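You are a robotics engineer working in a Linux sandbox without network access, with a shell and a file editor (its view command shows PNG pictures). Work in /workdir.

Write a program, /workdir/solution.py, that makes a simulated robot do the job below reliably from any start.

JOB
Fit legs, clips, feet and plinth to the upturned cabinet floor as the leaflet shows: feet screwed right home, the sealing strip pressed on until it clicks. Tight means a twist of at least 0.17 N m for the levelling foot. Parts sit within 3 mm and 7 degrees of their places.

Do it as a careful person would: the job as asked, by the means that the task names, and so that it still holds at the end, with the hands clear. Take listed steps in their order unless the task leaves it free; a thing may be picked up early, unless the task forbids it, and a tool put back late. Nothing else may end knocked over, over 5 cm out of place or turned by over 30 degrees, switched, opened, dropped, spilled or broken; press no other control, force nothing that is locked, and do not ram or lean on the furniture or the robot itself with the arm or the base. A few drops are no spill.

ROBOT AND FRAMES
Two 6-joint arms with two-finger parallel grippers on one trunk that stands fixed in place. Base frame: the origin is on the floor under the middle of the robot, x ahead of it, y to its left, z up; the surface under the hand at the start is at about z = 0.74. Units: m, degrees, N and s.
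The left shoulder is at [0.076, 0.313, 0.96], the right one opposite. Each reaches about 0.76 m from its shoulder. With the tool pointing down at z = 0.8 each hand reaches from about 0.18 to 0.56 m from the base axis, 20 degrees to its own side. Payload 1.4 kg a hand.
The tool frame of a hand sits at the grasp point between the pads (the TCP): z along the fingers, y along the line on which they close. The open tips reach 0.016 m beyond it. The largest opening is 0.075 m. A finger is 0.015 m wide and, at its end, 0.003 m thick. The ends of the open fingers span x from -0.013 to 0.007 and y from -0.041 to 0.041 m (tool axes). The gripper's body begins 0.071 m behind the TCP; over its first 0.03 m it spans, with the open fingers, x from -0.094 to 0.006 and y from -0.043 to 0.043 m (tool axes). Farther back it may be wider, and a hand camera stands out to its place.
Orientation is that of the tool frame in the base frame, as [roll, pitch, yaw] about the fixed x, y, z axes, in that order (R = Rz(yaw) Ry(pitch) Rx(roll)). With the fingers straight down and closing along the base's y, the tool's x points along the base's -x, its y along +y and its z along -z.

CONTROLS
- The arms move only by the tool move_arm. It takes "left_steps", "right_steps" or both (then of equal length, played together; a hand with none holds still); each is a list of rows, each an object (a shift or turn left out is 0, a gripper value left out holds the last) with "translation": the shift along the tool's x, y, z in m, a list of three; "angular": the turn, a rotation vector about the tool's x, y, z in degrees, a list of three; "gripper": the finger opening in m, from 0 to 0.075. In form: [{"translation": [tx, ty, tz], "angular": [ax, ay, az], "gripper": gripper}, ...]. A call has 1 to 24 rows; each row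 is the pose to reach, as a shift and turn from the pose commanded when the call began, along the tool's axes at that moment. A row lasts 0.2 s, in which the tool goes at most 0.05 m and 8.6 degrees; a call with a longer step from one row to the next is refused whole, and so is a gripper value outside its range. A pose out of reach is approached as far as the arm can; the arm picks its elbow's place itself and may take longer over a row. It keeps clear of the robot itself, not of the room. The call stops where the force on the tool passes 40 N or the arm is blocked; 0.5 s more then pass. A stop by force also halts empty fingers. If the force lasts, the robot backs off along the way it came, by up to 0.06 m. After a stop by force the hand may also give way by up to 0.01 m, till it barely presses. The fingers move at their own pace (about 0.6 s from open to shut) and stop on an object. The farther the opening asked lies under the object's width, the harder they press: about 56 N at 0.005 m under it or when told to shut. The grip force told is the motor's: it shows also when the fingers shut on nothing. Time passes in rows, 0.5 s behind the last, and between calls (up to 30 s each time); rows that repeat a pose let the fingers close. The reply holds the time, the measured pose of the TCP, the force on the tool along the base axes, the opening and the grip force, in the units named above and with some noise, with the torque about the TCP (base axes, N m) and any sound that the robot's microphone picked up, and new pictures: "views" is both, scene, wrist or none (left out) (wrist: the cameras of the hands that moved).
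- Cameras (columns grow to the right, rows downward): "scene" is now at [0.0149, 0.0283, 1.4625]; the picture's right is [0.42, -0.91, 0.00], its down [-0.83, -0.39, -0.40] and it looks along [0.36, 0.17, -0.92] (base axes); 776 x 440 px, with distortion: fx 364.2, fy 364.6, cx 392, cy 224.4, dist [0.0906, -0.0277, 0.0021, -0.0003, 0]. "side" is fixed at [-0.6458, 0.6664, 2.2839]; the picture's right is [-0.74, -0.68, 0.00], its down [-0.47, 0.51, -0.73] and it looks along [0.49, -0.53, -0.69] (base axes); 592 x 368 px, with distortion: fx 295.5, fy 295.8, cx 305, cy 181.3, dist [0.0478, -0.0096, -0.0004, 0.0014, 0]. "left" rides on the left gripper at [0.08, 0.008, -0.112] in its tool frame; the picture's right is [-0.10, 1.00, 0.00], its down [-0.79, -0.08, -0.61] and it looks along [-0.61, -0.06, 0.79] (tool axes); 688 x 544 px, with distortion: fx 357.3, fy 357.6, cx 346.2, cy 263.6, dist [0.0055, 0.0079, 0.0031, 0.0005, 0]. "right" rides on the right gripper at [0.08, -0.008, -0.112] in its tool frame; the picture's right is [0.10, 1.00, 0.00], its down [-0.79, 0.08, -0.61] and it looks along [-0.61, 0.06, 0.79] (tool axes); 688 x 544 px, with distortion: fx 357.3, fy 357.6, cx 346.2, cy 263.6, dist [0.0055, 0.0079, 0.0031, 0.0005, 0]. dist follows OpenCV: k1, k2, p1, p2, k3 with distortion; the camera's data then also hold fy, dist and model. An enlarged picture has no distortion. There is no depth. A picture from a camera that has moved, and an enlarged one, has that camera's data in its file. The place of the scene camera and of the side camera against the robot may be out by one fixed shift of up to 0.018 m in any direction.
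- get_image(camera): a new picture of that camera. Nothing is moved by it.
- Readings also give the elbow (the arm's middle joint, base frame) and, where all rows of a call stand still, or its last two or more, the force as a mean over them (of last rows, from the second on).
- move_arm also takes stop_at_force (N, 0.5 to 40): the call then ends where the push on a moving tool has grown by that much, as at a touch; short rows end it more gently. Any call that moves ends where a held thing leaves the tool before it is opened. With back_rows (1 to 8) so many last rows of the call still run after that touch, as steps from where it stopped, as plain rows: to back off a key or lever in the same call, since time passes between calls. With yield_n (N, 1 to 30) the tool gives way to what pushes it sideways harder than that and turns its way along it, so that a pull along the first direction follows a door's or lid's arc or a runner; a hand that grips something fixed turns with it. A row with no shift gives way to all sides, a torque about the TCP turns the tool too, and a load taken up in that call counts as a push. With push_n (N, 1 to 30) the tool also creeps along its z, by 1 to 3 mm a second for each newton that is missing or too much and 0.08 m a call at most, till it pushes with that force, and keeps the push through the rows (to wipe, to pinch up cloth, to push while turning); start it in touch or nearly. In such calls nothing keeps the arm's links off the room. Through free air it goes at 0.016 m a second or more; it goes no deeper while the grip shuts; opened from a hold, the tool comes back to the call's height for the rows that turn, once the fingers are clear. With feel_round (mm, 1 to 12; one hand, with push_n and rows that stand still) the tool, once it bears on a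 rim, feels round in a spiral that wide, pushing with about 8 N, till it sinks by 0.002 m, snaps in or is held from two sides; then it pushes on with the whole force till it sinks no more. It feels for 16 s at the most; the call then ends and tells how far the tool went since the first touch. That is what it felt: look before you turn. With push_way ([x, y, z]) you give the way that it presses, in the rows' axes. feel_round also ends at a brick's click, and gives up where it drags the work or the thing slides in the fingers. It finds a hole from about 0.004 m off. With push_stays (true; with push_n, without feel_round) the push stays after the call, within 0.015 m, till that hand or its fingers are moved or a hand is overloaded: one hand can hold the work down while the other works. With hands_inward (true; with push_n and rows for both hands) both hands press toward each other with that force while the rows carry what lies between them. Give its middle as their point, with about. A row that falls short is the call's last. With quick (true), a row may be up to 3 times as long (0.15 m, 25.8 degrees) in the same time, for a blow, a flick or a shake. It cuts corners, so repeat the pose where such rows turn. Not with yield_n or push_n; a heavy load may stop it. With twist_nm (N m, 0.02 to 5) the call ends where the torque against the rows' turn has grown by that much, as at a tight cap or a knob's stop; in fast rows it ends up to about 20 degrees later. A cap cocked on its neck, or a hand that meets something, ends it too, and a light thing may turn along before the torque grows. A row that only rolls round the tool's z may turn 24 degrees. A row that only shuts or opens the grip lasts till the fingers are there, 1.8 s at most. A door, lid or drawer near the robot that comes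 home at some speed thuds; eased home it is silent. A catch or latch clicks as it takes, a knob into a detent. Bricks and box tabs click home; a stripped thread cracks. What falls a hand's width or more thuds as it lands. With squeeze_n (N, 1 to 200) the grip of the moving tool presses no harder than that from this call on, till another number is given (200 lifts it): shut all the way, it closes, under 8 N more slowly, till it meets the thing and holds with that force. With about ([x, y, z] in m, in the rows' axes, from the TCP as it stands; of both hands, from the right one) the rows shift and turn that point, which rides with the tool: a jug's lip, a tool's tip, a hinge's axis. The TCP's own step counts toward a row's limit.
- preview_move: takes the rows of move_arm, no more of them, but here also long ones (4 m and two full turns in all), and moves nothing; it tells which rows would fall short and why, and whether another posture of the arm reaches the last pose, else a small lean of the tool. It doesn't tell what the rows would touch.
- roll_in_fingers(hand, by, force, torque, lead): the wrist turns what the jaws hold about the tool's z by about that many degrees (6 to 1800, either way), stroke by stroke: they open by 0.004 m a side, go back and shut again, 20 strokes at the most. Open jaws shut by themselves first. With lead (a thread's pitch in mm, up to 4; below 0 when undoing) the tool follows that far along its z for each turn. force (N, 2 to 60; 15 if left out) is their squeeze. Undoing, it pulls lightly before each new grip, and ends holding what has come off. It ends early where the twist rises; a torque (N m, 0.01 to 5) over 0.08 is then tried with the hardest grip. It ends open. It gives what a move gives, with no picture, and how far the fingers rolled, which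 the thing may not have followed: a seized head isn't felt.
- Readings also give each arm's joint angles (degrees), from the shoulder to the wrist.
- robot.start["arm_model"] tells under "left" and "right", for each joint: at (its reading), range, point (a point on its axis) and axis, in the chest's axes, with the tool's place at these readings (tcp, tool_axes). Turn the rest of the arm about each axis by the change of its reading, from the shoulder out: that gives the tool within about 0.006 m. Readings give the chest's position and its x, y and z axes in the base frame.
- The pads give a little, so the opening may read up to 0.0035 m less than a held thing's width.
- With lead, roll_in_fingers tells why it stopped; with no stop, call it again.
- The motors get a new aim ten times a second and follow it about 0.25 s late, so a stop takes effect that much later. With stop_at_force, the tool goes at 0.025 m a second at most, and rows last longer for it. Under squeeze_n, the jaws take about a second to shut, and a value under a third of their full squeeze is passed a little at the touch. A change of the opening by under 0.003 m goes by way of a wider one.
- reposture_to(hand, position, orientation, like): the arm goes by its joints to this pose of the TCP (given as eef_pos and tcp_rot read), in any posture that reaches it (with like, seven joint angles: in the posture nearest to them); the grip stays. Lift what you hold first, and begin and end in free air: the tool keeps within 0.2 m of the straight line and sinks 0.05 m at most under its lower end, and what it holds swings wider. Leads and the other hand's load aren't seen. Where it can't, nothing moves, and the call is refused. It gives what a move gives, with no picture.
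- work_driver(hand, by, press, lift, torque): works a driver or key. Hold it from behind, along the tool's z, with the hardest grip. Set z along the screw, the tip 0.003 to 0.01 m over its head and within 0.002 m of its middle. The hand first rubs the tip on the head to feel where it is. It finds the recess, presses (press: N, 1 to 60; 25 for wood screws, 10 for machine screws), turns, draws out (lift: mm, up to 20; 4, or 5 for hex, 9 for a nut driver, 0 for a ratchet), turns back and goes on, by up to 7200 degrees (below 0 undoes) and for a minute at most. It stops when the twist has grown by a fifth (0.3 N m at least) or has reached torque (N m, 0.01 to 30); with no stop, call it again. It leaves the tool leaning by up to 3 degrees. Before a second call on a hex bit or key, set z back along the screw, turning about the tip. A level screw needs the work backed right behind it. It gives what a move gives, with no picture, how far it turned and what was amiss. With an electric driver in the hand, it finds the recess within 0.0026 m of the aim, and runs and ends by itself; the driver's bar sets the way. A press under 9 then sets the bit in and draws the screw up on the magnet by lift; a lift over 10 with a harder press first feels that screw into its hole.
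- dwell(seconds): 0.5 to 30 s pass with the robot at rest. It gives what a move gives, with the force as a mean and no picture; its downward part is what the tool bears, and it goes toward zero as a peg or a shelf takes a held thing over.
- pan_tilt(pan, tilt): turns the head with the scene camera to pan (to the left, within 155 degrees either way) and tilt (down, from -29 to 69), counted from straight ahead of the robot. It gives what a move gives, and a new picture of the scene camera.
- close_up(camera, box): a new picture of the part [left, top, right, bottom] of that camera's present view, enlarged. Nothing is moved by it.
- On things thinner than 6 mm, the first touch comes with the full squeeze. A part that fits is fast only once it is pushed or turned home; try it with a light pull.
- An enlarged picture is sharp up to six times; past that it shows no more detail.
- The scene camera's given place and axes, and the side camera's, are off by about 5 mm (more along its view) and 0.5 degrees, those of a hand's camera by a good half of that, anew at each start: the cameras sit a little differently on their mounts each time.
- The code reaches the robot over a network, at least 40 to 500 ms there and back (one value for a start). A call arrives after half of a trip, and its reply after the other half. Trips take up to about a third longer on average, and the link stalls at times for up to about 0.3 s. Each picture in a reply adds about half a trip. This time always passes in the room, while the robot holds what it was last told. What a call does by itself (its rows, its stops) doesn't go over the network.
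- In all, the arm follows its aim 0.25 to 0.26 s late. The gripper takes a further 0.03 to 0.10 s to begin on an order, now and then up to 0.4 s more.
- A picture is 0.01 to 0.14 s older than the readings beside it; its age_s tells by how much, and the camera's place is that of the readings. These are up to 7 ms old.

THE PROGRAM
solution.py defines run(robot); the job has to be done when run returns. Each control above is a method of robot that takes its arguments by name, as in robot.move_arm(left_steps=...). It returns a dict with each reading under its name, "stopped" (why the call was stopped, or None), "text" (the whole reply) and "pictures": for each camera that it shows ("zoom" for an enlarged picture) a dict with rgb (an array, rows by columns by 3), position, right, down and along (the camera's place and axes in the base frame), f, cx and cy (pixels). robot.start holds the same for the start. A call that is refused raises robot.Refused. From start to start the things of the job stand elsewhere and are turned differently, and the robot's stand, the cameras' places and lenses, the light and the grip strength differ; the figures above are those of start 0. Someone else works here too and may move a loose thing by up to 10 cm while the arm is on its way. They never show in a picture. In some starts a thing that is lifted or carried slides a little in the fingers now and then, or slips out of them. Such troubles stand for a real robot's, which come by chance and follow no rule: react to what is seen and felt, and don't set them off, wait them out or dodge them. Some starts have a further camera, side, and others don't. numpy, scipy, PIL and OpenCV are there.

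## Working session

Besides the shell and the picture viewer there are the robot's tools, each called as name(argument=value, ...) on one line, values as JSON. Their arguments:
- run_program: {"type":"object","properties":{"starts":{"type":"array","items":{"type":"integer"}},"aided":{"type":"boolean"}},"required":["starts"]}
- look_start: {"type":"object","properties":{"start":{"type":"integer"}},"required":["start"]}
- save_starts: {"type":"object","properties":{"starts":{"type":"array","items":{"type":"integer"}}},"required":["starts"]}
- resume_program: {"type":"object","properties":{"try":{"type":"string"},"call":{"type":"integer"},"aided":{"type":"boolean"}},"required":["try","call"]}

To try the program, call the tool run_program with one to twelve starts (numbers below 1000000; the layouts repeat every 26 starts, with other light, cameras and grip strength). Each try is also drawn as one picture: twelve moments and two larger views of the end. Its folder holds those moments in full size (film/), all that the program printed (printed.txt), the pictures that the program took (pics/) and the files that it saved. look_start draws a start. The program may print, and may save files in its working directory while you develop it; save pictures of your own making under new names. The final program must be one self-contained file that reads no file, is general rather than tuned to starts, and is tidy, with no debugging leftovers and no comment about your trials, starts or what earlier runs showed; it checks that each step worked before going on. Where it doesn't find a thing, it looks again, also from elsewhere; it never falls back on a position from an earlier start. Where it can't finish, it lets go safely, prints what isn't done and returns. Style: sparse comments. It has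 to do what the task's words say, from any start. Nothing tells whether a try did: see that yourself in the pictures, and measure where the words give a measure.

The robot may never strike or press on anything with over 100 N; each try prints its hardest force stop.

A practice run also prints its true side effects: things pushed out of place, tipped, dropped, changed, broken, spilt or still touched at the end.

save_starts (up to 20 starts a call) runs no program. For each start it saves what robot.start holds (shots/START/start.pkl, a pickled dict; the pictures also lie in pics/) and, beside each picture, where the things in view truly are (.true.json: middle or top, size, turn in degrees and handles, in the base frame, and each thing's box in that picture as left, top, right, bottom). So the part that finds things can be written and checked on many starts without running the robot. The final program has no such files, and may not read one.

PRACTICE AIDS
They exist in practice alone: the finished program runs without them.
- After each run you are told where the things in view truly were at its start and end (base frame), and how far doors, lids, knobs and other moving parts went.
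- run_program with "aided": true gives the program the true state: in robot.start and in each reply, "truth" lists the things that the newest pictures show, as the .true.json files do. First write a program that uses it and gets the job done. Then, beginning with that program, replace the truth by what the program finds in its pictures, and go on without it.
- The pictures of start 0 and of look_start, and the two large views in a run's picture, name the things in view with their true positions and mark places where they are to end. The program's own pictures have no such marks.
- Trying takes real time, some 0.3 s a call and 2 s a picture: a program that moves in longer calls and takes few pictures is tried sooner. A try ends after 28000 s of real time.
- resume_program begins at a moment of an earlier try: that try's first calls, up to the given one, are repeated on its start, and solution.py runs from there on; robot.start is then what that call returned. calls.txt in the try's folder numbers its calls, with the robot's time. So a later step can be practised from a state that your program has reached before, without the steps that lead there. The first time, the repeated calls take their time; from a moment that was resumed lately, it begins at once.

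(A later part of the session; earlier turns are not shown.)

```bash
cd /workdir && cat src/plan.py src/parts.py
```

```text
# ---------------------------------------------------------------- grasps and paths

def hand_probe():
    """Points on the hand: place (mm), the finger they ride on, how far open, and the room they need (mm)."""
    rows = []
    heights, *outline = np.array(FINGER[::-1]).T
    for z in (14.7, 7, -3, -15, -28, -42, -55, -69):
        a, b, thick = (np.interp(z, heights, part) for part in outline)
        for x, side in itertools.product(np.linspace(a, b, int((b - a) / (7 - z / 8)) + 2), (-1, 1)):
            need = max(0, -z / 10)
            rows += [(x, 0, z, side, 0, need), (x, side * min(thick, 3 + 3 * (x - a)), z, side, 1, need)]
    for x, y in itertools.product(np.linspace(-94, 8, 6), np.linspace(-1, 1, 5)):
        rows += [(x, 45 * y, -69, 0, 0, 8), (x, 62 * y, -102, 0, 0, 10)]
    for z, t in itertools.product((-125, -160, -195), np.arange(6) * math.pi / 3):
        rows.append((-44 + 36 * math.cos(t), 36 * math.sin(t), z, 0, 0, 12))
    rows += [(x, y, z, 0, 0, 8) for x, y, z in itertools.product((64, 98), (-22, 0, 22), (-96, -130))]
    rows += [(x, 0, -118, 0, 0, 10) for x in (20, 42)]
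    return np.array(rows, float)


PROBE = hand_probe()
NEED = PROBE[:, 5] * MM
PLAY_ROOM = 0.012


def hand_points(width, opening):
    """The probe's points in the tool's frame, for fingers that sweep between two widths."""
    width, opening = np.asarray(width)[..., None], np.asarray(opening)[..., None]
    return PROBE[:, :3] * MM + (PROBE[:, 3] * np.where(PROBE[:, 4], opening, width) / 2)[..., None] * [0, 1, 0]


@functools.lru_cache(None)
def surface(shape, step=0.012):
    """Points along the edges of a shape, and across it."""
    points = np.concatenate([shape.lines[:, :3], shape.corners, shape.centres])
    return points[np.unique((points / step).round(), axis=0, return_index=True)[1]]


class Grasps:
    """Ways to hold a part: the tool's pose in the part's frame, the width between the pads, and a cost."""

    def __init__(self, shape, rows):
        poses = np.array([pose(rz(turn) @ ry(180 - tilt), np.array(spot) * MM) @ at(z=-depth)
                          for spot, turn, tilt, depth, _, _ in rows])
        widths, costs = np.array([row[4:] for row in rows], float).T * [[MM], [1]]
        points = carried(poses, hand_points(widths + 0.002, widths + 0.002))
        room = Solids([Frame(np.eye(4), None, shape)]).distance(points.reshape(-1, 3), 0.01).reshape(len(rows), -1)
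        good = (room > np.where(PROBE[:, 3], 0, 0.004)).all(1)
        self.poses, self.widths, self.costs = poses[good], widths[good], costs[good]


def all_grasps():
    turns, tilts = range(0, 360, 15), range(-180, 180, 15)
    every = itertools.product
    leg = [((0, 0, 66), turn, tilt, depth, 27.8, depth / 12 + (tilt / 70) ** 2)
           for turn, tilt, depth in every(turns, tilts, (1, 8)) if abs(tilt) <= (135 if depth > 1 else 60)]
    clip = [((0, -5.65 * (turn % 180 == 0), z), turn, tilt, 7, 40 + 11.3 * (turn % 180 == 0),
             (turn % 180 == 0) + abs(z - 10) / 5 + (math.sin(math.radians(tilt)) / 0.8) ** 2)
            for turn, tilt, z in every(range(0, 360, 90), range(-180, 180, 10), (6, 8, 10, 12, 14))]
    foot = [((0, 0, 24), turn, tilt, 3, 49, (min(abs(tilt), 90) / 70) ** 2) for turn, tilt in every(turns, tilts)]
    foot += [((0, 0, 10), turn, tilt, 8, 36.1, 1) for turn, tilt in every(turns, tilts) if abs(tilt) >= 135]
    plinth = [((x, -8, z), turn, tilt, 0, 16, (x / 45) ** 2 + (math.sin(math.radians(tilt)) / 0.8) ** 2)
              for turn, tilt, x, z in every((0, 180), tilts, range(-135, 136, 15), (14, 86))
              if (abs(tilt) <= 90) == (z > 50)]
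    plinth += [((x, 3.5, 37), turn, tilt, 14.7, 29.2, 6 + (math.cos(math.radians(tilt)) / 0.4) ** 2)
               for turn, tilt, x in every((90, 270), tilts, (-105, 105)) if 60 <= abs(tilt) <= 120]
    strip = [((x, 0, z), turn, tilt, 9, 22.6, (x / 70) ** 2 + abs(z - 7) / 4 + (math.sin(math.radians(tilt)) / 0.8) ** 2)
             for turn, tilt, x, z in every((0, 180), tilts, range(-100, 101, 25), (5, 7, 9))]
    return {shape: Grasps(shape, rows)
            for shape, rows in ((LEG, leg), (CLIP, clip), (FOOT, foot), (PLINTH, plinth), (STRIP, strip))}


class Terrain:
    """The height of all that stands on the table, also widened by each of several margins."""

    CELL, CORNER, SIZE = 0.002, np.array([-0.2, -0.75]), np.array([560, 880])
    MARGINS = np.array([0, 1, 2, 3, 5, 7, 10, 14]) * CELL

    def __init__(self, bodies, overhead):
        self.overhead = Solids(overhead)
        height = np.full(self.SIZE, TABLE_Z, np.float32)
        for body in bodies:
            T = body.pose
            for planes, (_, corners) in zip(body.shape.planes @ inv(T), body.shape.solids):
                cells = self.cells(apply(T, corners))
                (x0, y0), (x1, y1) = cells.min(0), cells.max(0) + 1
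                x, y = (self.CORNER[i] + self.CELL * np.arange(a, b) for i, (a, b) in enumerate(((x0, x1), (y0, y1))))
                top, bottom = 9.0, -9.0
                for a, b, c, d in planes[planes[:, :3].any(1)]:
                    level = (0.0004 - d - a * x[:, None] - b * y) / (c if abs(c) > 1e-6 else 1e-6)
                    top, bottom = (top, np.maximum(bottom, level)) if c < -1e-6 else (np.minimum(top, level), bottom)
                np.maximum(height[x0:x1, y0:y1], np.where(top > bottom, top, 0), out=height[x0:x1, y0:y1])
        layers = [height]
        for step in range(1, 15):
            height = cv2.dilate(height, cv2.getStructuringElement(cv2.MORPH_RECT if step % 2 else cv2.MORPH_CROSS, (3, 3)))
            if np.isclose(self.MARGINS, step * self.CELL).any():
                layers.append(height)
        self.layers = np.stack(layers, -1)

    def cells(self, points):
        return np.clip(np.rint((points[..., :2] - self.CORNER) / self.CELL).astype(int), 0, self.SIZE - 1)

    def height(self, points, layer=0):
        cells = self.cells(points)
        return self.layers[cells[..., 0], cells[..., 1], layer]

    def room(self, points, need):
        """The least level room round each set of points beyond what they need; below 0 where they touch."""
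        free = (self.height(points, slice(None)) < (points[..., 2] - need - 0.0015)[..., None]).sum(-1)
        return np.minimum((np.append(-0.004, self.MARGINS)[free] - need).min(-1), self.headroom(points))

    def headroom(self, points):
        """The least room that each set of points keeps from the robot itself."""
        return self.overhead.distance(points.reshape(-1, 3), 0.06).reshape(points.shape[:-1]).min(-1, initial=1) - 0.022


def way_out(poses):
    """The direction in which the open hand leaves a grasp: upward between the pads' planes, or backward."""
    closing = poses[..., :3, 1]
    up = UP - closing * closing[..., 2:]
    return unit(np.where(abs(closing[..., 2:]) < 0.5, up, -poses[..., :3, 2]))


def pose_costs(arm, poses, widths, terrain, rise=0.04):
    """How awkward each tool pose is for the arm; infinite where it is out of reach or touches something."""
    out = way_out(poses)
    raised = poses.copy()
    raised[:, :3, 3] += rise * out
    g, room = arm.roughly(poses)
    room = np.minimum(room, arm.roughly(raised)[1] + 2)
    costs = np.where(room > 3, 12 / np.maximum(room, 3) + (g[:, 4] / 1.2) ** 2, np.inf)
    some = np.flatnonzero(room > 3)
    for chunk in np.array_split(some, len(some) // 400 + 1):
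        points = carried(poses[chunk], hand_points(widths[chunk], widths[chunk] + PLAY_ROOM))
        free = terrain.room(points, NEED)
        slanted = np.flatnonzero((out[chunk, 2] < 0.98) & (free > 0))
        for share in (0.4, 1.0):
            moved = points[slanted] + share * rise * out[chunk][slanted, None]
            free[slanted] = np.minimum(free[slanted], terrain.room(moved, NEED))
        costs[chunk] += np.where(free > 0, 0.008 / np.maximum(free, 0.001), np.inf)
    return costs


def find_path(arm, goal, terrain, load=None, opening=OPEN):
    """Joint goals that lead to the goal clear of the terrain, and how deep the best way still cuts in."""
    points, start = hand_points(opening, opening)[::2], arm.goal
    if load is not None:
        points = np.concatenate([points, apply(load.local, surface(load.shape))])

    def cut(path):
        steps = np.concatenate([np.linspace(a, b, int(abs(b - a).max() / 0.05) + 2) for a, b in zip(path, path[1:])])
        poses, _, joints = chain(arm.hand, steps + arm.errors[ZERO])
        spots = carried(arm.base @ poses, points)
        links = np.concatenate([joints[:, 2:5], (joints[:, 2:3] + joints[:, 3:4]) / 2], 1) - 0.04 * UP
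        depth = np.maximum((terrain.height(spots, 4) + 0.01 - spots[..., 2]).max(1),
                           (terrain.height(links, 7) - links[..., 2]).max(1))
        close = np.maximum((terrain.height(spots, 7) + 0.025 - spots[..., 2]).max(1), 0)
        headroom = np.minimum(terrain.headroom(spots), terrain.headroom(links[:, 1:3] + 0.04 * UP) - 0.03)
        depth = np.maximum(depth, 0.01 - headroom)
        hard = np.maximum((terrain.height(spots, 1) - spots[..., 2]).max(1), -headroom - 0.01).clip(0)
        return (300 * np.clip(depth, 0, 0.03).sum() + 6 * np.minimum(close, 0.03).sum() + 20 * (hard > 0).sum()
                + np.maximum(spots[..., 2].min(1) - 0.92, 0).sum() * (load is not None)), hard.max()

    def raised(g, rise, back):
        T = chain(arm.hand, g)[0]
        higher, room = inverse(arm.hand, shifted(T, rise * UP - back * unit((T[:3, 3] - root(arm.hand)) * [1, 1, 0])))
        return higher if room > 1 else g - [0, 2.2 * rise, 0, 0, 0, 0]

    paths = [[start, goal]]
    for rise, back in ((0.04, 0), (0.08, 0), (0.08, 0.06), (0.14, 0.03), (0.2, 0.08)):
        first, last = raised(start, rise, back), raised(goal, rise, back)
        paths += [[start, first, goal], [start, last, goal], [start, first, last, goal],
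                  [start, raised((start + goal) / 2, rise, back), goal],
                  [start, first, raised((start + goal) / 2, rise + 0.04, back + 0.03), last, goal]]
    lengths = [np.linalg.norm(np.diff(path, axis=0) * [1.5, 1.5, 1.5, 0.7, 0.7, 0.5], axis=1).sum() for path in paths]
    best = (np.inf, 0, None)
    for i in np.argsort(lengths):
        if lengths[i] < best[0]:
            cost, depth = cut(paths[i])
            best = min(best, (lengths[i] + cost, depth, i))
    return paths[best[2]][1:], best[1]


def viewpoint(arm, points, worth, distance, terrain, solids, clear=0.03):
    """A tool pose from which the hand's camera sees the most worth of these points, and which it sees."""
    count = 4000
    aims = points[DICE.choice(len(points), count, p=worth / worth.sum())]
    back = unit(UP + DICE.normal(size=(count, 3)) * [0.45, 0.45, 0])
    right = unit(np.cross(DICE.normal(size=(count, 3)), back))
    cameras = np.tile(np.eye(4), (count, 1, 1))
    cameras[:, :3, :3] = np.stack([right, np.cross(right, back), -back], -1) @ rx(-19)
    cameras[:, :3, 3] = aims + back * distance * DICE.uniform(0.85, 1.2, (count, 1))
    g, room = arm.roughly(cameras @ arm.tool.local)
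    good = np.flatnonzero(room > 8)
    spots = carried(cameras[good] @ arm.tool.local, hand_points(OPEN, OPEN)[::2])
    good = good[(terrain.room(spots, clear) > -clear + 0.02) & (terrain.headroom(spots) > 0.02)]
    if not len(good):
        return None, np.zeros(len(points), bool)
    q = carried(np.linalg.inv(cameras[good]), points)
    u, v = q[..., 0] / np.maximum(q[..., 2], 0.01), q[..., 1] / np.maximum(q[..., 2], 0.01)
    seen = (abs(u) < 0.85) & (abs(v) < 0.62) & (v < -0.2 + 2 * np.maximum(abs(u) - 0.3, 0))
    sharp = np.minimum(distance / np.linalg.norm(q, axis=-1), 1) ** 2
    scores = (seen * sharp) @ worth / (1 + 0.1 * np.linalg.norm(g[good] - arm.goal, axis=1))
    options = []
    for i in np.argsort(-scores)[:25]:
        sight = points - cameras[good[i], :3, 3]
        open_view = seen[i] & (solids.cast(cameras[good[i], :3, 3], unit(sight))[0] > np.linalg.norm(sight, axis=1) - 0.01)
        options.append((scores[i] * (open_view @ worth) / (seen[i] @ worth + 1e-9), i, open_view))
    _, i, open_view = max(options, key=lambda option: option[0])
    return cameras[good[i]] @ arm.tool.local, open_view


# ---------------------------------------------------------------- the things (sizes in mm)

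TABLE_Z = 0.74
SOCKETS = [(x, y) for y in (-80, 80) for x in (-105, 105)]
LEG_SEAT, CLIP_SEAT, FOOT_SEAT, LEG_TOP = 21.0, 20.3, 79.3, 94.0
PLINTH_SEAT, STRIP_SEAT = at(0, -114.2, 18), at(0, -8, 89)


def floor_shape():
    s = Shape(6)
    s.box(WHITE, (-150, 150), (-134.7, 135), (0, 18))
    s.block(BLUE, (-150, 150), (-135, -134.7), (0, 17.95))
    arrow = [(-22, -55), (22, -55), (0, -95)]
    s.solid(BLUE, [(x, y, z) for x, y in arrow for z in (17, 18.2)])
    for i in range(3):
        s.line((*arrow[i - 1], 18.2), (*arrow[i], 18.2))
    for x, y in SOCKETS:
        s.square(BLACK, 62, (18, 21), x, y)
        s.collar(BLACK, 35.5, 23, (21, 38), x, y)
    return s.done()


def board_shape(side):
    s = Shape(6)
    s.box(WOOD, (-125, 125), (-165, 165), (0, 12))
    for y in (20, 115):
        s.collar(WOOD, 44, 24, (12, 31), 85 * side, y)
    if side > 0:
        for x, y in itertools.product((-105.5, -78.5), (-67, 53)):
            s.box(WOOD, (x, x + 8), (y, y + 14), (12, 32))
    return s.done()


def leg_shape():
    s = Shape(3)
    s.chamfer(BLACK, (22.1, 18), (3, 0))
    s.square(BLACK, 22.1, (3, 17))
    s.square(BLACK, 36, (17, CLIP_SEAT))
    s.square(BLACK, 30, (CLIP_SEAT, 43.5))
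    s.chamfer(BLACK, (30, 26), (43.5, 46.6))
    s.cylinder(BLACK, 27.8, (46.6, 81.5))
    s.cylinder(BLACK, 21.7, (81.5, LEG_TOP))
    return s.done()


def clip_shape():
    s = Shape(2.5)
    s.collar(ORANGE, 40, 31.7, (0, 20))
    s.box(ORANGE, (-3, 3), (-27.2, -20), (1.8, 18.4))
    s.box(ORANGE, (-9.1, 9.1), (-31.3, -27.2), (1.8, 18.4))
    return s.done()


def foot_shape():
    s = Shape(3)
    s.cylinder(GREY, 36.1, (0, 18.7))
    s.cylinder(BLACK, 22, (-0.1, 1))
    s.cylinder(GREY, 49, (18.7, 29))
    s.cylinder(GREY, 41.7, (29, 31))
    return s.done()


def plinth_shape():
    s = Shape(5)
    s.box(BROWN, (-150, 150), (-16, 0), (0, 100))
    for x in (-105, 105):
        s.box(STEEL, (x - 24, x + 24), (0, 2), (13.5, 60.3))
        for k in (-1, 1):
            s.box(STEEL, (x + k * 10.5, x + k * 14.6), (2, 7.8), (13.5, 60.3))
            s.box(STEEL, (x + k * 4.45, x + k * 14.6), (7.8, 11.7), (13.5, 60.3))
    return s.done()


def strip_shape():
    s = Shape(6)
    s.block(PALE, (-150, 150), (-11.3, 11.3), (11, 14))
    for k in (-1, 1):
        s.block(PALE, (-150, 150), (k * 8.8, k * 11.3), (0, 11))
    s.outline((-150, 150), (-11.3, 11.3), (0, 14))
    s.outline((-150, 150), (-8.8, 8.8), (0, 11))
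    return s.done()


def leaflet_shape(material):
    s = Shape(8)
    sheet = [(-210, 0, 0), (210, 0, 0), (210, 151, 262), (-210, 151, 262)]
    s.solid(material, sheet + [(x, y + 3, z) for x, y, z in sheet])
    s.solid(UNKNOWN, [(x, y, z) for x in (-190, 190) for y, z in ((6, 0), (140, 232), (193, 0))])
    for i in range(4):
        s.line(sheet[i - 1], sheet[i])
    return s.done()


FINGER = [(14.7, -5.9, 6.0, 2.9), (-15, -27.6, 8.0, 6.6), (-55, -52.5, 12, 18.7), (-69, -65, 6, 28)]


def finger_shape(side):
    s = Shape(4)
    cuts = [[(a, 0, z), (b, 0, z), (b, side * thick, z), (0.7 * a + 0.3 * b, side * thick, z)]
            for z, a, b, thick in FINGER]
    for near, far in zip(cuts, cuts[1:]):
        s.solid(ROBOT, near + far)
    for near, far in zip(cuts, cuts[1:3]):
        for i in range(3):
            s.line(near[i], far[i])
    s.line(cuts[0][0], cuts[0][1])
    return s.done()


def block_shape(material, *blocks):
    s = Shape()
    for block in blocks:
        s.block(material, *block)
    return s.done()


FLOOR, LEG, CLIP, FOOT, PLINTH, STRIP = (floor_shape(), leg_shape(), clip_shape(), foot_shape(),
                                         plinth_shape(), strip_shape())
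LEAFLET, LEAFLET_STAND = leaflet_shape(WHITE), leaflet_shape(UNKNOWN)
HAND = block_shape(ROBOT, ((-94, 8), (-62, 62), (-110, -67)), ((-76, -12), (-32, 32), (-200, -110)))
SLAB, SLAB_SHADE = (block_shape(ROBOT, ((-150, 150 + more), (-420 - more, 420 + more), (845, 895))) for more in (0, 24))
NAME = {PLINTH: 'plinth', STRIP: 'sealing strip', LEG: 'leg', FOOT: 'foot', CLIP: 'clip'}
```

```bash
cd /workdir && cat src/find.py src/world.py
```

```text
# ---------------------------------------------------------------- finding things

PLAN_CELL, PLAN_CORNER, PLAN_SIZE = 0.004, np.array([0.0, -0.8]), (260, 450)


def mosaic(whole, tiles, frame):
    """One sharp view made of enlarged parts of a picture."""
    f = np.median([tile['f'] for tile in tiles])
    low = np.min([-np.array([t['cx'], t['cy']]) / t['f'] for t in tiles], 0)
    high = np.max([(np.array(t['rgb'].shape[1::-1]) - [t['cx'], t['cy']]) / t['f'] for t in tiles], 0)
    size, centre = ((high - low) * f).astype(int), -low * f

    def warped(view, image):
        k = view.f / f
        return cv2.warpAffine(image, np.column_stack([np.diag(k), view.c - k * (centre - 0.5)]), tuple(size),
                              flags=cv2.INTER_LINEAR | cv2.WARP_INVERSE_MAP)

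    coarse = warped(whole, whole.rgb)
    rgb = coarse.copy()
    for tile in (View(tile, frame) for tile in tiles):
        sharp, inside = warped(tile, tile.rgb), warped(tile, np.full(tile.rgb.shape[:2], 255, np.uint8)) == 255
        plain = inside & (coarse.max(-1) < 235) & (coarse.max(-1) > 30)
        gain = coarse[plain].mean(0) / sharp[plain].mean(0) if plain.any() else 1
        rgb[inside] = np.where(sharp[inside] > 250, 255, np.minimum(sharp[inside] * gain, 255))
    return View({'rgb': rgb, 'f': f, 'cx': centre[0], 'cy': centre[1]}, frame)


def plan_view(view, z):
    """The tones of a picture, laid out as seen from above on the plane at this height."""
    cells = np.stack(np.meshgrid(*map(np.arange, PLAN_SIZE), indexing='ij'), -1)
    pixels = view.project(np.concatenate([PLAN_CORNER + PLAN_CELL * cells, np.full(PLAN_SIZE + (1,), z)], -1))[0]
    return view.tone(pixels, 2)


def match_plan(plan, shape, turns, paint, method):
    """The pose on the table at which a flat shape, painted by its materials, is most like the plan view."""
    half = int(shape.radius / PLAN_CELL) + 4
    cells = np.stack(np.meshgrid(*[np.arange(-half, half + 1)] * 2, indexing='ij'), -1).reshape(-1, 2)
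    solids = Solids([Frame(np.eye(4), None, shape)])
    hit = solids.cast(5 * UP, unit(np.column_stack([cells * PLAN_CELL, np.full(len(cells), -5.0)])))[1]
    hit = hit.reshape(2 * half + 1, -1)
    drawn = paint[np.where(hit < 0, TABLE, solids.materials[hit])].astype(np.float32)
    mask = cv2.dilate((hit >= 0).astype(np.uint8), np.ones((7, 7)))
    best = (-1, 0, 0, 0)
    for turn in turns:
        M = cv2.getRotationMatrix2D((half, half), turn, 1)
        score = cv2.matchTemplate(plan, cv2.warpAffine(drawn, M, mask.shape), method,
                                  mask=cv2.warpAffine(mask, M, mask.shape, flags=cv2.INTER_NEAREST))
        _, top, _, (j, i) = cv2.minMaxLoc(np.where(np.isfinite(score), score, 0))
        best = max(best, (top, turn, i, j))
    _, turn, i, j = best
    return pose(rz(turn), [*(PLAN_CORNER + PLAN_CELL * np.array([i + half, j + half])), TABLE_Z])


def level(turn, shift):
    """The spread of a thing that lies flat on the table."""
    return spreads((0.01, 0.01, turn), (shift, shift, 0.01))


def families(step, span, *leans):
    return [[rz(turn) @ lean for turn in range(0, span, step)] for lean in leans]


I3 = np.eye(3)
COUNT = {PLINTH: 1, STRIP: 1, LEG: 4, FOOT: 4, CLIP: 2}
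SAME = {LEG: [pose(rz(turn)) for turn in range(0, 360, 90)], FOOT: [pose(rz(turn)) for turn in range(0, 360, 15)],
        CLIP: [at(), at(z=20) @ pose(ry(180))], PLINTH: [at()], STRIP: [at(), pose(rz(180))], LEAFLET: [at()]}
RESTS = {
    LEG: families(18, 90, I3, rx(180)) + families(15, 360, ry(94), ry(76), ry(104)) + families(45, 360, ry(20)),
    FOOT: [[I3], [rx(180)]] + families(30, 360, ry(23), ry(70)),
    CLIP: families(15, 360, I3, rx(22), rx(-22), ry(22), ry(-22), ry(90)),
    PLINTH: families(6, 360, I3, rx(90), rx(-90)),
    STRIP: families(4, 180, I3, rx(180)) + families(4, 360, rx(90)),
    LEAFLET: [[rz(turn) for turn in range(-130, -49, 4)]]}
LOOKALIKES = {
    LEG: [rz(30), rz(60), rx(180), rx(180) @ rz(45)],
    FOOT: [rx(180)],
    CLIP: [rz(90), rz(180), rz(270)],
    PLINTH: [ry(180), rz(180), rx(180)],
    STRIP: [rx(180)],
    LEAFLET: []}


class Study:
    """A view at half size, with how well each material suits each pixel and what is known to be there."""

    def __init__(self, view, bodies):
        self.view = view
        tone = view.tones[2].copy()
        label = render(view, bodies + view.hiders, 2)[1]
        excess, known = tone - TONES[label], np.isin(label, (TABLE, WOOD))
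        cast = np.median(excess[known if known.sum() > 1500 else label != ROBOT], 0)
        known = (known & (np.linalg.norm((excess - cast)[..., 1:], axis=-1) < 0.05)).astype(np.float32)
        light, weight = (cv2.GaussianBlur(image, (0, 0), 14) for image in (known * (excess - cast)[..., 0], known))
        tone[..., 0] -= light / (weight + 0.03)
        self.odds = likelihoods(tone - cast)
        self.anything = np.maximum(self.odds[[WOOD, BROWN, ORANGE, TABLE]].max(0) - 1.5, self.odds[[BLACK, GREY]].max(0) - 3)
        self.odds = self.odds.astype(np.float16)
        self.explain(bodies)

    def explain(self, bodies):
        self.near, self.label = render(self.view, bodies + self.view.hiders, 2)
        blind = cv2.dilate(np.isin(self.label, (ROBOT, UNKNOWN)).astype(np.uint8), np.ones((7, 7)))
        self.open, self.plain = (blind == 0).astype(np.float32), self.anything.copy()
        for material in set(np.unique(self.label)) - {ROBOT, UNKNOWN}:
            there = cv2.dilate((self.label == material).astype(np.uint8), np.ones((3, 3))) > 0
            self.plain[there] = np.maximum(self.plain, self.odds[material])[there]

    def evidence(self, material):
        """From -1 to 1: whether this material suits each pixel better than what is known to be there."""
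        return np.clip((self.odds[material] - self.plain) / 1.5, -1, 1) * self.open

    def shows(self, points):
        pixels, depth = self.view.project(points)
        column, row = np.clip(pixels // 2, 0, np.array(self.near.shape[::-1]) - 1).astype(int).T
        return self.view.inside(pixels, 15) & (self.near[row, column] * (depth - 0.015) < 1) & (depth > 0)

    def box(self, body, stride=2):
        spots = self.view.project(apply(body.pose, body.shape.corners))[0] / stride
        return np.clip([spots.min(0), spots.max(0) + 1], -200, 200 + self.view.size // stride).astype(int)

    def judge(self, body):
        """The evidence for a body summed over its outline, and the part of it in view, both in square metres."""
        (a, b), (c, d) = box = np.clip(self.box(body), 0, self.near.shape[::-1])
        near, label = render(self.view, [body], 2, box)
        row, column = np.nonzero((near > self.near[b:d, a:c] * 0.995) & (near > 0) & (self.open[b:d, a:c] > 0))
        area = (2 / self.view.f[0] / near[row, column]) ** 2
        odds = self.odds[label[row, column], row + b, column + a] - self.plain[row + b, column + a]
        return float(np.clip(odds / 1.5, -1, 1) @ area), float(area.sum())

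    def blobs(self, shape):
        """Unexplained patches of a shape's material: their area and their middle pixel."""
        mask = (cv2.blur(self.evidence(shape.materials[0]), (3, 3)) > 0.35).astype(np.uint8)
        if shape is not CLIP:
            mask = cv2.morphologyEx(mask, cv2.MORPH_OPEN, np.ones((3, 3)))
        _, _, stats, middles = cv2.connectedComponentsWithStats(cv2.morphologyEx(mask, cv2.MORPH_CLOSE, np.ones((5, 5))))
        depths = self.view.project(self.view.ground(2 * middles[1:], TABLE_Z + 0.03))[1]
        areas = stats[1:, 4] * (2 * depths / self.view.f[0]) ** 2
        return [(area, 2 * middle) for area, middle, depth in zip(areas, middles[1:], depths)
                if area > 0.008 * shape.radius and 0.08 < depth < self.view.f[0] / 550]

    def landed(self, shape, turns, pixels, terrain):
        """Poses of a shape, so turned, that has come down along these pixels' rays onto the terrain."""
        points = (surface(shape) - shape.middle) @ np.swapaxes(turns, 1, 2)
        rises = np.arange(0, 0.12, 0.003)
        heights = TABLE_Z - points[..., 2].min(1)[:, None] + rises
        middles = np.stack([self.view.ground(pixels, z[:, None]) for z in heights.T], 1)
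        poses = np.tile(np.eye(4), (len(turns), 1, 1))
        for T, R, spots, way in zip(poses, turns, points, middles):
            sunk = terrain.height(way[:, None] + spots) - way[:, None, 2] - spots[:, 2]
            cost = np.clip(sunk, 0, 0.015).mean(1) + 0.03 * rises - 0.5 * np.minimum(sunk.max(1), 0)
            T[:3, :3], T[:3, 3] = R, way[cost.argmin()] - R @ shape.middle
        return poses

    def guesses(self, shape, pixel, terrain):
        """For each way of resting, the bodies whose outlines best cover the evidence near a pixel."""
        depth = self.view.project(self.view.ground(pixel, TABLE_Z + 0.03))[1]
        size = shape.radius * self.view.f[0] / depth
        k = int(np.clip(size / (100 if shape.radius > 0.1 else 50) + 0.5, 1, 4))
        evidence, pad = self.evidence(shape.materials[0]) * (self.near * (depth - shape.radius) < 1), 400
        evidence = np.pad(cv2.blur(evidence, (k | 1, k | 1))[::k, ::k], pad)
        ranked = []
        for turns in map(np.array, RESTS[shape]):
            pixels, reach = np.tile(pixel, (len(turns), 1)), min(int(0.4 * size / k) + 1, 150)
            for _ in range(2):
                scores = []
                for T, spot in zip(self.landed(shape, turns, pixels, terrain), pixels):
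                    body = Frame(T, None, shape)
                    box = self.box(body, 2 * k)
                    outline = (render(self.view, [body], 2 * k, box)[1] == shape.materials[0]).astype(np.float32)
                    (a, b), (c, d) = box + pad + [[-reach], [reach]]
                    _, score, _, shift = cv2.minMaxLoc(cv2.matchTemplate(evidence[b:d, a:c], outline, cv2.TM_CCORR))
                    spot += 2 * k * (np.array(shift) - reach)
                    scores.append(score)
                order = np.argsort(scores)[::-1][:len(turns) // 2 + 1]
                turns, pixels, reach = turns[order], pixels[order], reach // 3 + 1
            poses = self.landed(shape, turns, pixels, terrain)
            unlike = [i for i, T in enumerate(poses) if turn_between(shape, T, poses[0]) > 30][:1]
            ranked += [(scores[order[i]], Frame(poses[i], None, shape)) for i in [0] + unlike]
        top = max(score for score, _ in ranked)
        return [body for score, body in sorted(ranked, key=lambda entry: -entry[0]) if score >= top - 0.4 * abs(top)][:9]


def turn_between(shape, A, B):
    return min(gap(A, B @ same)[1] for same in SAME[shape])


def round_middle(body, turn, shift):
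    """The spread of turns about a body's middle and of shifts, along the base's axes."""
    R = body.pose[:3, :3]
    return spreads(turn, shift, pose(R, -R @ body.shape.middle))


def unrest(body, terrain):
    """How far a body would still drop or topple; it may be a little beside where it is thought to be."""
    leans = np.array([I3] + [rz(turn) @ rx(10) @ rz(-turn) for turn in range(0, 360, 45)])
    points = (surface(body.shape, 0.005) - body.shape.middle) @ np.swapaxes(leans @ body.pose[:3, :3], 1, 2)
    drops = []
    for shift in np.array([(0, 0, 0), (3, 0, 0), (-3, 0, 0), (0, 3, 0), (0, -3, 0)]) * MM:
        rest = (terrain.height(body.middle + shift + points) - points[..., 2]).max(1)
        drops.append(rest[0] - rest.min() + 0.3 * min(abs(body.middle[2] - rest[0]), 0.008))
    return min(drops)


def merit(body, studies, traced):
    """How much of the pictures a body explains (square metres), and how well, from 0 to 2."""
    evidence, area = np.sum([study.judge(body) for study in studies], 0)
    edges = sum(((e.trust > 0.15) & (abs(e.misses()) < 1.6)).sum() - 0.5 * len(e.trust) for e in traced)
    share, count = support(traced, within=1.8)
    plausible = count >= 25 and share > 0.45 and evidence > 0.2 * area
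    return evidence + edges * body.shape.spacing * 6 * MM ** 2, evidence / area + share if plausible else 0


def lookalikes(body):
    centre = pose(None, body.shape.middle if body.shape is not CLIP else (0, 0, 0.01))
    return [Frame(body.pose @ centre @ pose(R) @ inv(centre), None, body.shape) for R in LOOKALIKES[body.shape]]


def best_guess(guesses, study, studies, bodies, terrain):
    """Fits guessed bodies to the pictures. Returns the best one, and how well they bear it out."""
    shape, spot = guesses[0].shape, guesses[0].middle
    others = [other for other in studies if other is not study and other.judge(guesses[0])[1] > 0.01 * shape.radius]
    studies = [study] + sorted(others, key=lambda other: other.view.project(spot)[1] / other.view.f[0])[:2]
    views = [other.view for other in studies]

    def tried(body):
        scene, loose = bodies + [body], round_middle(body, 2 if shape.radius > 0.1 else 6, (4, 4, 2))
        body.expect(loose)
        search(views[0], trace(views[:1], [body], scene), body, loose, 300)
        fit(views[:1], [body], scene, [body], (4, 2.5), 150)
        if len(views) > 1:
            ray = np.append(np.zeros(3), unit(apply(inv(body.pose), views[0].frame.pose[:3, 3]) - shape.middle))
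            search(views[1], trace(views[1:2], [body], scene), body, body.spread * 4 + np.outer(ray, ray) * 0.006 ** 2, 200)
            body.expect(loose)
        traced = fit(views, [body], scene, [body], (5, 3.5, 2.5, 2), 150)
        score, quality = merit(body, studies, traced)
        score -= 0.15 * unrest(body, terrain)
        DEBUG(shape, body, (score, quality), studies, traced, terrain)  #D
        return score, quality, body

    best = max(map(tried, guesses), key=lambda result: result[0])
    if best[1] > 0.8:
        best = max([best, *map(tried, lookalikes(best[2]))], key=lambda result: result[0])
    return best[2], best[1]


def detect(shape, count, studies, bodies, terrain):
    """Finds up to count more bodies of a shape."""
    found, tried = {}, []
    while sum(quality > 1.5 for quality in found.values()) < count and len(tried) < count + 6:
        blobs = [(area, pixel, study) for study in studies for area, pixel in study.blobs(shape)
                 if not any(study is other and np.linalg.norm(pixel - spot) < 12 for spot, other in tried)]
        if not blobs:
            break
        _, pixel, study = max(blobs, key=lambda blob: blob[0])
        tried.append((pixel, study))
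        body, quality = best_guess(study.guesses(shape, pixel, terrain), study, studies, bodies + list(found), terrain)
        if quality > 1.1 and all(np.linalg.norm(body.middle - other.middle) > 0.028 for other in found):
            found[body] = quality
            for study in studies:
                study.explain(bodies + list(found))
    return sorted(found, key=found.get, reverse=True)[:count]


# ---------------------------------------------------------------- the table and the things on it

PARK = {'left': pose(rz(75) @ ry(180), (0.12, 0.58, 1.0)), 'right': pose(rz(-10) @ ry(180), (0.27, -0.34, 1.0))}


class World:
    """What is known of the table and the things on it, and the looking that keeps it true."""

    def __init__(self, robot):
        self.robot = robot
        self.arms = {hand: Arm(robot, hand) for hand in SIDE}
        self.slab, self.table, self.walls = (Frame(np.eye(4), None, SLAB) for _ in range(3))
        self.extent = np.zeros((0, 2))
        self.spread_table(np.array([[0.1, -0.6], [1.1, 0.95]]))
        self.floor = self.head = None
        self.anchors, self.fixtures, self.parts, self.studies = [], [], [], []

    @property
    def bodies(self):
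        return [self.table, self.slab] + self.anchors + self.fixtures + self.parts

    def without(self, *bodies):
        return [body for body in self.bodies if body not in bodies]

    def loose(self, shape=None):
        return [part for part in self.parts if part.parent is None and shape in (None, part.shape)]

    def missing(self, shape):
        return COUNT[shape] - sum(part.shape is shape for part in self.parts)

    def other(self, arm):
        return self.arms['left' if arm.hand == 'right' else 'right']

    def terrain(self, *without, mover=None, extra=()):
        """The obstacles; for an arm that is about to move, the other arm is one of them."""
        standing = self.without(self.table, self.slab, *without, *(arm.load for arm in self.arms.values()))
        overhead = [self.slab]
        if mover is not None:
            other = self.other(mover)
            overhead += other.bodies + [other.load] * (other.load is not None)
        return Terrain(standing + [self.walls, *extra], overhead)

    def spread_table(self, corners):
        (x0, y0), (x1, y1) = corners / MM
        top = TABLE_Z / MM
        self.table.shape = block_shape(TABLE, ((x0 + 5, x1 - 5), (y0 + 5, y1 - 5), (top - 30, top)))
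        self.walls.shape = block_shape(UNKNOWN, ((-200, 900), (y1, y1 + 200), (0, 1600)),
                                       ((-200, 900), (y0 - 300, y0 - 100), (0, 1600)))

    def measure_table(self, study):
        blue = (study.odds[TABLE] > study.odds[:ROBOT].max(0) + 2).astype(np.uint8)
        row, column = np.nonzero(cv2.morphologyEx(blue, cv2.MORPH_OPEN, np.ones((5, 5))))
        spots, eye = study.view.ground(2 * np.column_stack([column, row]), TABLE_Z)[:, :2], study.view.frame.pose[:3, 3]
        sharp = np.linalg.norm(spots - eye[:2], axis=1) < 1.6 * (eye[2] - TABLE_Z)
        if sharp.sum() > 500:
            spots = np.concatenate([self.extent, np.percentile(spots[sharp], (0.05, 99.95), 0)])
            self.extent = np.array([spots.min(0), spots.max(0)])
            self.spread_table(self.extent)

    def travel(self, arm, T, grip=None, extra=(), **options):
        terrain = self.terrain(mover=arm, extra=extra)
        path, depth = find_path(arm, arm.solve(T), terrain, arm.load, max(arm.width, grip or 0))
        LOG('travel', arm.hand, T[:3, 3], len(path), 'cut %.1f' % (depth * 1e3))  #D
        if depth > 0.012:
            raise Trouble(f'no clear way for the {arm.hand} arm')
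        arm.trim[:] = 0
        aims = arm.aims(path)
        arm.send(aims + aims[-1:] * 2, grip, **options)

    def park(self, arm):
        if arm.load is None:
            if gap(arm.pose, PARK[arm.hand])[0] > 0.06:
                self.travel(arm, PARK[arm.hand], OPEN)

    def still(self, view):
        """The view, and the arms in it, fixed as they stand now."""
        view.frame = Frame(view.frame.pose)
        view.hiders = [Frame(body.pose, None, body.shape) for arm in self.arms.values() for body in arm.bodies]
        view.hiders.append(Frame(self.slab.pose, None, SLAB_SHADE))
        return view

    def look(self, arm):
        """Takes a picture with a hand's camera, and corrects the arm and the floor's place by it."""
        if arm.picture is None:
            arm.send([arm.sent], views='wrist')
        arm.expect_camera()
        view, camera, arm.picture = View(arm.picture, arm.camera), arm.camera, None
        view.hiders = [body for each in self.arms.values() for body in each.bodies]
        free = [camera] + self.anchors
        for anchor in self.anchors:
            anchor.expect(anchor.spread + level(0.03, 0.1))
        expected = [(frame.local, frame.spread) for frame in free]
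        for width in (1, 2.5, 4):
            spread = (3 * camera.spread + spreads(0.5, 2)) * width
            search(view, trace([view], self.anchors, self.bodies), camera, spread, int(400 * width))
            traced = fit([view], self.anchors, self.bodies, free, (5, 3, 2), 400)
            (share, count), (floor_share, floor_count) = support(traced), support(traced, self.floor)
            LOG('look', arm.hand, 'sup %.2f %d floor %.2f %d' % (share, count, floor_share, floor_count), 'cam', tw(camera.prior, camera.local), 'floor', tw(self.floor.prior, self.floor.local)[2:5])  #D
            astray = floor_count > 50 and floor_share < 0.55
            if count >= 40 and share > 0.55 and not astray:
                arm.learn()
                break
            for frame, (local, spread) in zip(free, expected):
                frame.local, frame.spread = local, spread
        else:
            if astray:
                SHOT(view, traced, 'astray')  #D
                raise Trouble('the cabinet floor is not where it was')
        self.slab.local = blend(*(each.base for each in self.arms.values()), 0.5)
        view.traced = traced  #D
        return self.still(view)

    def find_floor(self, whole):
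        turns = range(0, 360, 5) if self.floor is None else heading(self.floor.pose[:3, 0]) + np.arange(-45, 46, 3)
        return match_plan(plan_view(whole, TABLE_Z + 0.016), FLOOR, turns, TONES * EMPHASIS, cv2.TM_CCOEFF_NORMED)

    def find_boards(self, whole):
        tone = plan_view(whole, TABLE_Z + 0.012) / EMPHASIS
        x, y = ((self.floor.pose[:2, 3] - PLAN_CORNER) / PLAN_CELL).astype(int)
        around = tone[max(x - 40, 0):x + 60, max(y - 130, 0):y + 130].reshape(-1, 3)
        odds = likelihoods(tone - np.median(around[around[:, 1] < np.percentile(around[:, 1], 35)], 0) + TONES[TABLE])
        wood = np.subtract(*np.clip(odds[[WOOD, TABLE]] - odds.max(0) + 1.5, 0, 1)).astype(np.float32)
        paint = np.where(np.arange(len(TONES)) == WOOD, 1, -1)
        for side in (1, -1):
            shape, half = board_shape(side), wood * ((np.arange(PLAN_SIZE[1]) - y) * side > 0)
            yield Frame(match_plan(half, shape, range(-130, -49, 3), paint, cv2.TM_CCORR), None, shape)

    def enlarged(self, whole):
        """A sharp view of the work area from the head."""
        corners = list(itertools.product((-0.25, 0.3), (-0.6, 0.62), (0, 0.06)))
        pixels = whole.project(self.floor.pose[:3, 3] + corners)[0]
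        low, high = np.maximum(pixels.min(0), 0), np.minimum(pixels.max(0), whole.size - 1)
        size = whole.size * max((high - low) / 1.9 / whole.size)
        tiles = []
        for corner in itertools.product((0, 1), (0, 1)):
            first = np.clip(low + np.array(corner) * (high - low - size), 0, whole.size - size - 1)
            box = [int(edge) for edge in (*first, *(first + size))]
            tiles.append(self.robot.close_up(camera='scene', box=box)['pictures']['zoom'])
        return mosaic(whole, tiles, self.head)

    def overview(self):
        """Looks from the head, finds the floor and the boards, and returns the picture's study."""
        first = self.head is None
        if first:
            picture = self.robot.pan_tilt(pan=15, tilt=62)['pictures']['scene']
            self.head = Frame(camera_pose(picture))
            self.head.expect(spreads(0.5, 12))
        else:
            picture = self.robot.get_image(camera='scene')['pictures']['scene']
            self.head.expect(self.head.spread + spreads(0.02, 0.2))
        whole = View(picture, self.head)
        if first:
            self.floor = Frame(self.find_floor(whole), None, FLOOR)
            self.anchors = [self.floor, *self.find_boards(whole)]
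        view = self.still(self.enlarged(whole))
        view.frame = self.head
        for attempt in range(3):
            for anchor in self.anchors:
                anchor.expect(level(3, 8))
                search(view, trace([view], [anchor], self.bodies), anchor, anchor.spread)
                anchor.expect()
            traced = fit([view], self.anchors, self.bodies, [self.head] + self.anchors, (12, 6, 3, 2), 400)
            LOG('overview', ['%.2f %d' % support(traced, a) for a in self.anchors], self.floor.pose[:3, 3], heading(self.floor.pose[:3, 0]))  #D
            if support(traced, self.floor)[0] > 0.65:
                return Study(self.still(view), self.bodies)
            self.floor.local = self.find_floor(whole)
        if first:
            self.floor = self.head = None
        raise Trouble('the cabinet floor was not found')

    def search_parts(self, shapes):
        for shape in shapes:
            for study in self.studies:
                study.explain(self.bodies)
            if self.missing(shape):
                self.parts += detect(shape, self.missing(shape), self.studies, self.bodies, self.terrain())

    def scan(self, arm, points, worth):
        """Looks at the worthiest of these points with a hand's camera, from high enough for all that may stand there."""
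        cover = [Frame(np.eye(4), None, block_shape(UNKNOWN, ((0, 1100), (-600, 1000), (740, 858))))]
        T, _ = viewpoint(arm, points, worth, 0.36, self.terrain(mover=arm, extra=cover), Solids(self.bodies))
        if T is not None:
            self.travel(arm, T, OPEN, cover * (min(arm.pose[2, 3], 0.89) > 0.88), views='wrist')
            self.studies.append(Study(self.look(arm), self.bodies))
            self.measure_table(self.studies[-1])

    def survey(self):
        """Finds where everything is: from the head, and with the hands' cameras as long as parts are missing."""
        for arm in self.arms.values():
            self.park(arm)
        first, self.studies = not self.parts, []
        self.studies = [study := self.overview()]
        if first:
            self.measure_table(study)
            self.fixtures = []
            study.explain(self.bodies)
            self.fixtures = [Frame(sheet.pose, None, LEAFLET_STAND)
                             for sheet in detect(LEAFLET, 1, [study], self.bodies, self.terrain())]
        self.parts = [part for part in self.parts if part.parent not in (None, self.floor) or self.is_there(part, study, 0.3)]
        self.search_parts([PLINTH] if first else COUNT)
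        x, y = np.meshgrid(np.arange(-0.24, 0.27, 0.03), np.arange(-0.54, 0.6, 0.03))
        offsets = np.column_stack([x.ravel(), y.ravel(), np.full(x.size, 0.03)])
        points = self.floor.pose[:3, 3] + offsets
        in_front = self.terrain().height(points) < TABLE_Z + 0.13
        for attempt in range(3):
            if not first and not any(map(self.missing, COUNT)):
                break
            for arm in (self.arms['right'], self.arms['left']):
                if arm.load is None:
                    if first:
                        self.scan(arm, points, (abs(offsets) < 0.15).all(1) * 1.0)
                    for _ in range(2):
                        worth = 0.25 ** sum(study.shows(points) for study in self.studies)
                        self.scan(arm, points, worth * in_front * (offsets[:, 1] * SIDE[arm.hand] < 0.05))
                    self.park(arm)
            if first:
                self.parts, first = [], False
            self.search_parts(COUNT)
        REPORT(self)  #D

    def is_there(self, part, study, least):
        """False where a picture should show a part and does not."""
        study.explain(self.without(part))
        evidence, area = study.judge(part)
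        LOG('there', NAME[part.shape], part.middle, '%.2f %.0f' % (evidence / (area + 1e-9), area * 1e6)) if evidence < least * area else 0  #D
        return area < 0.025 * part.shape.radius or evidence > least * area
```

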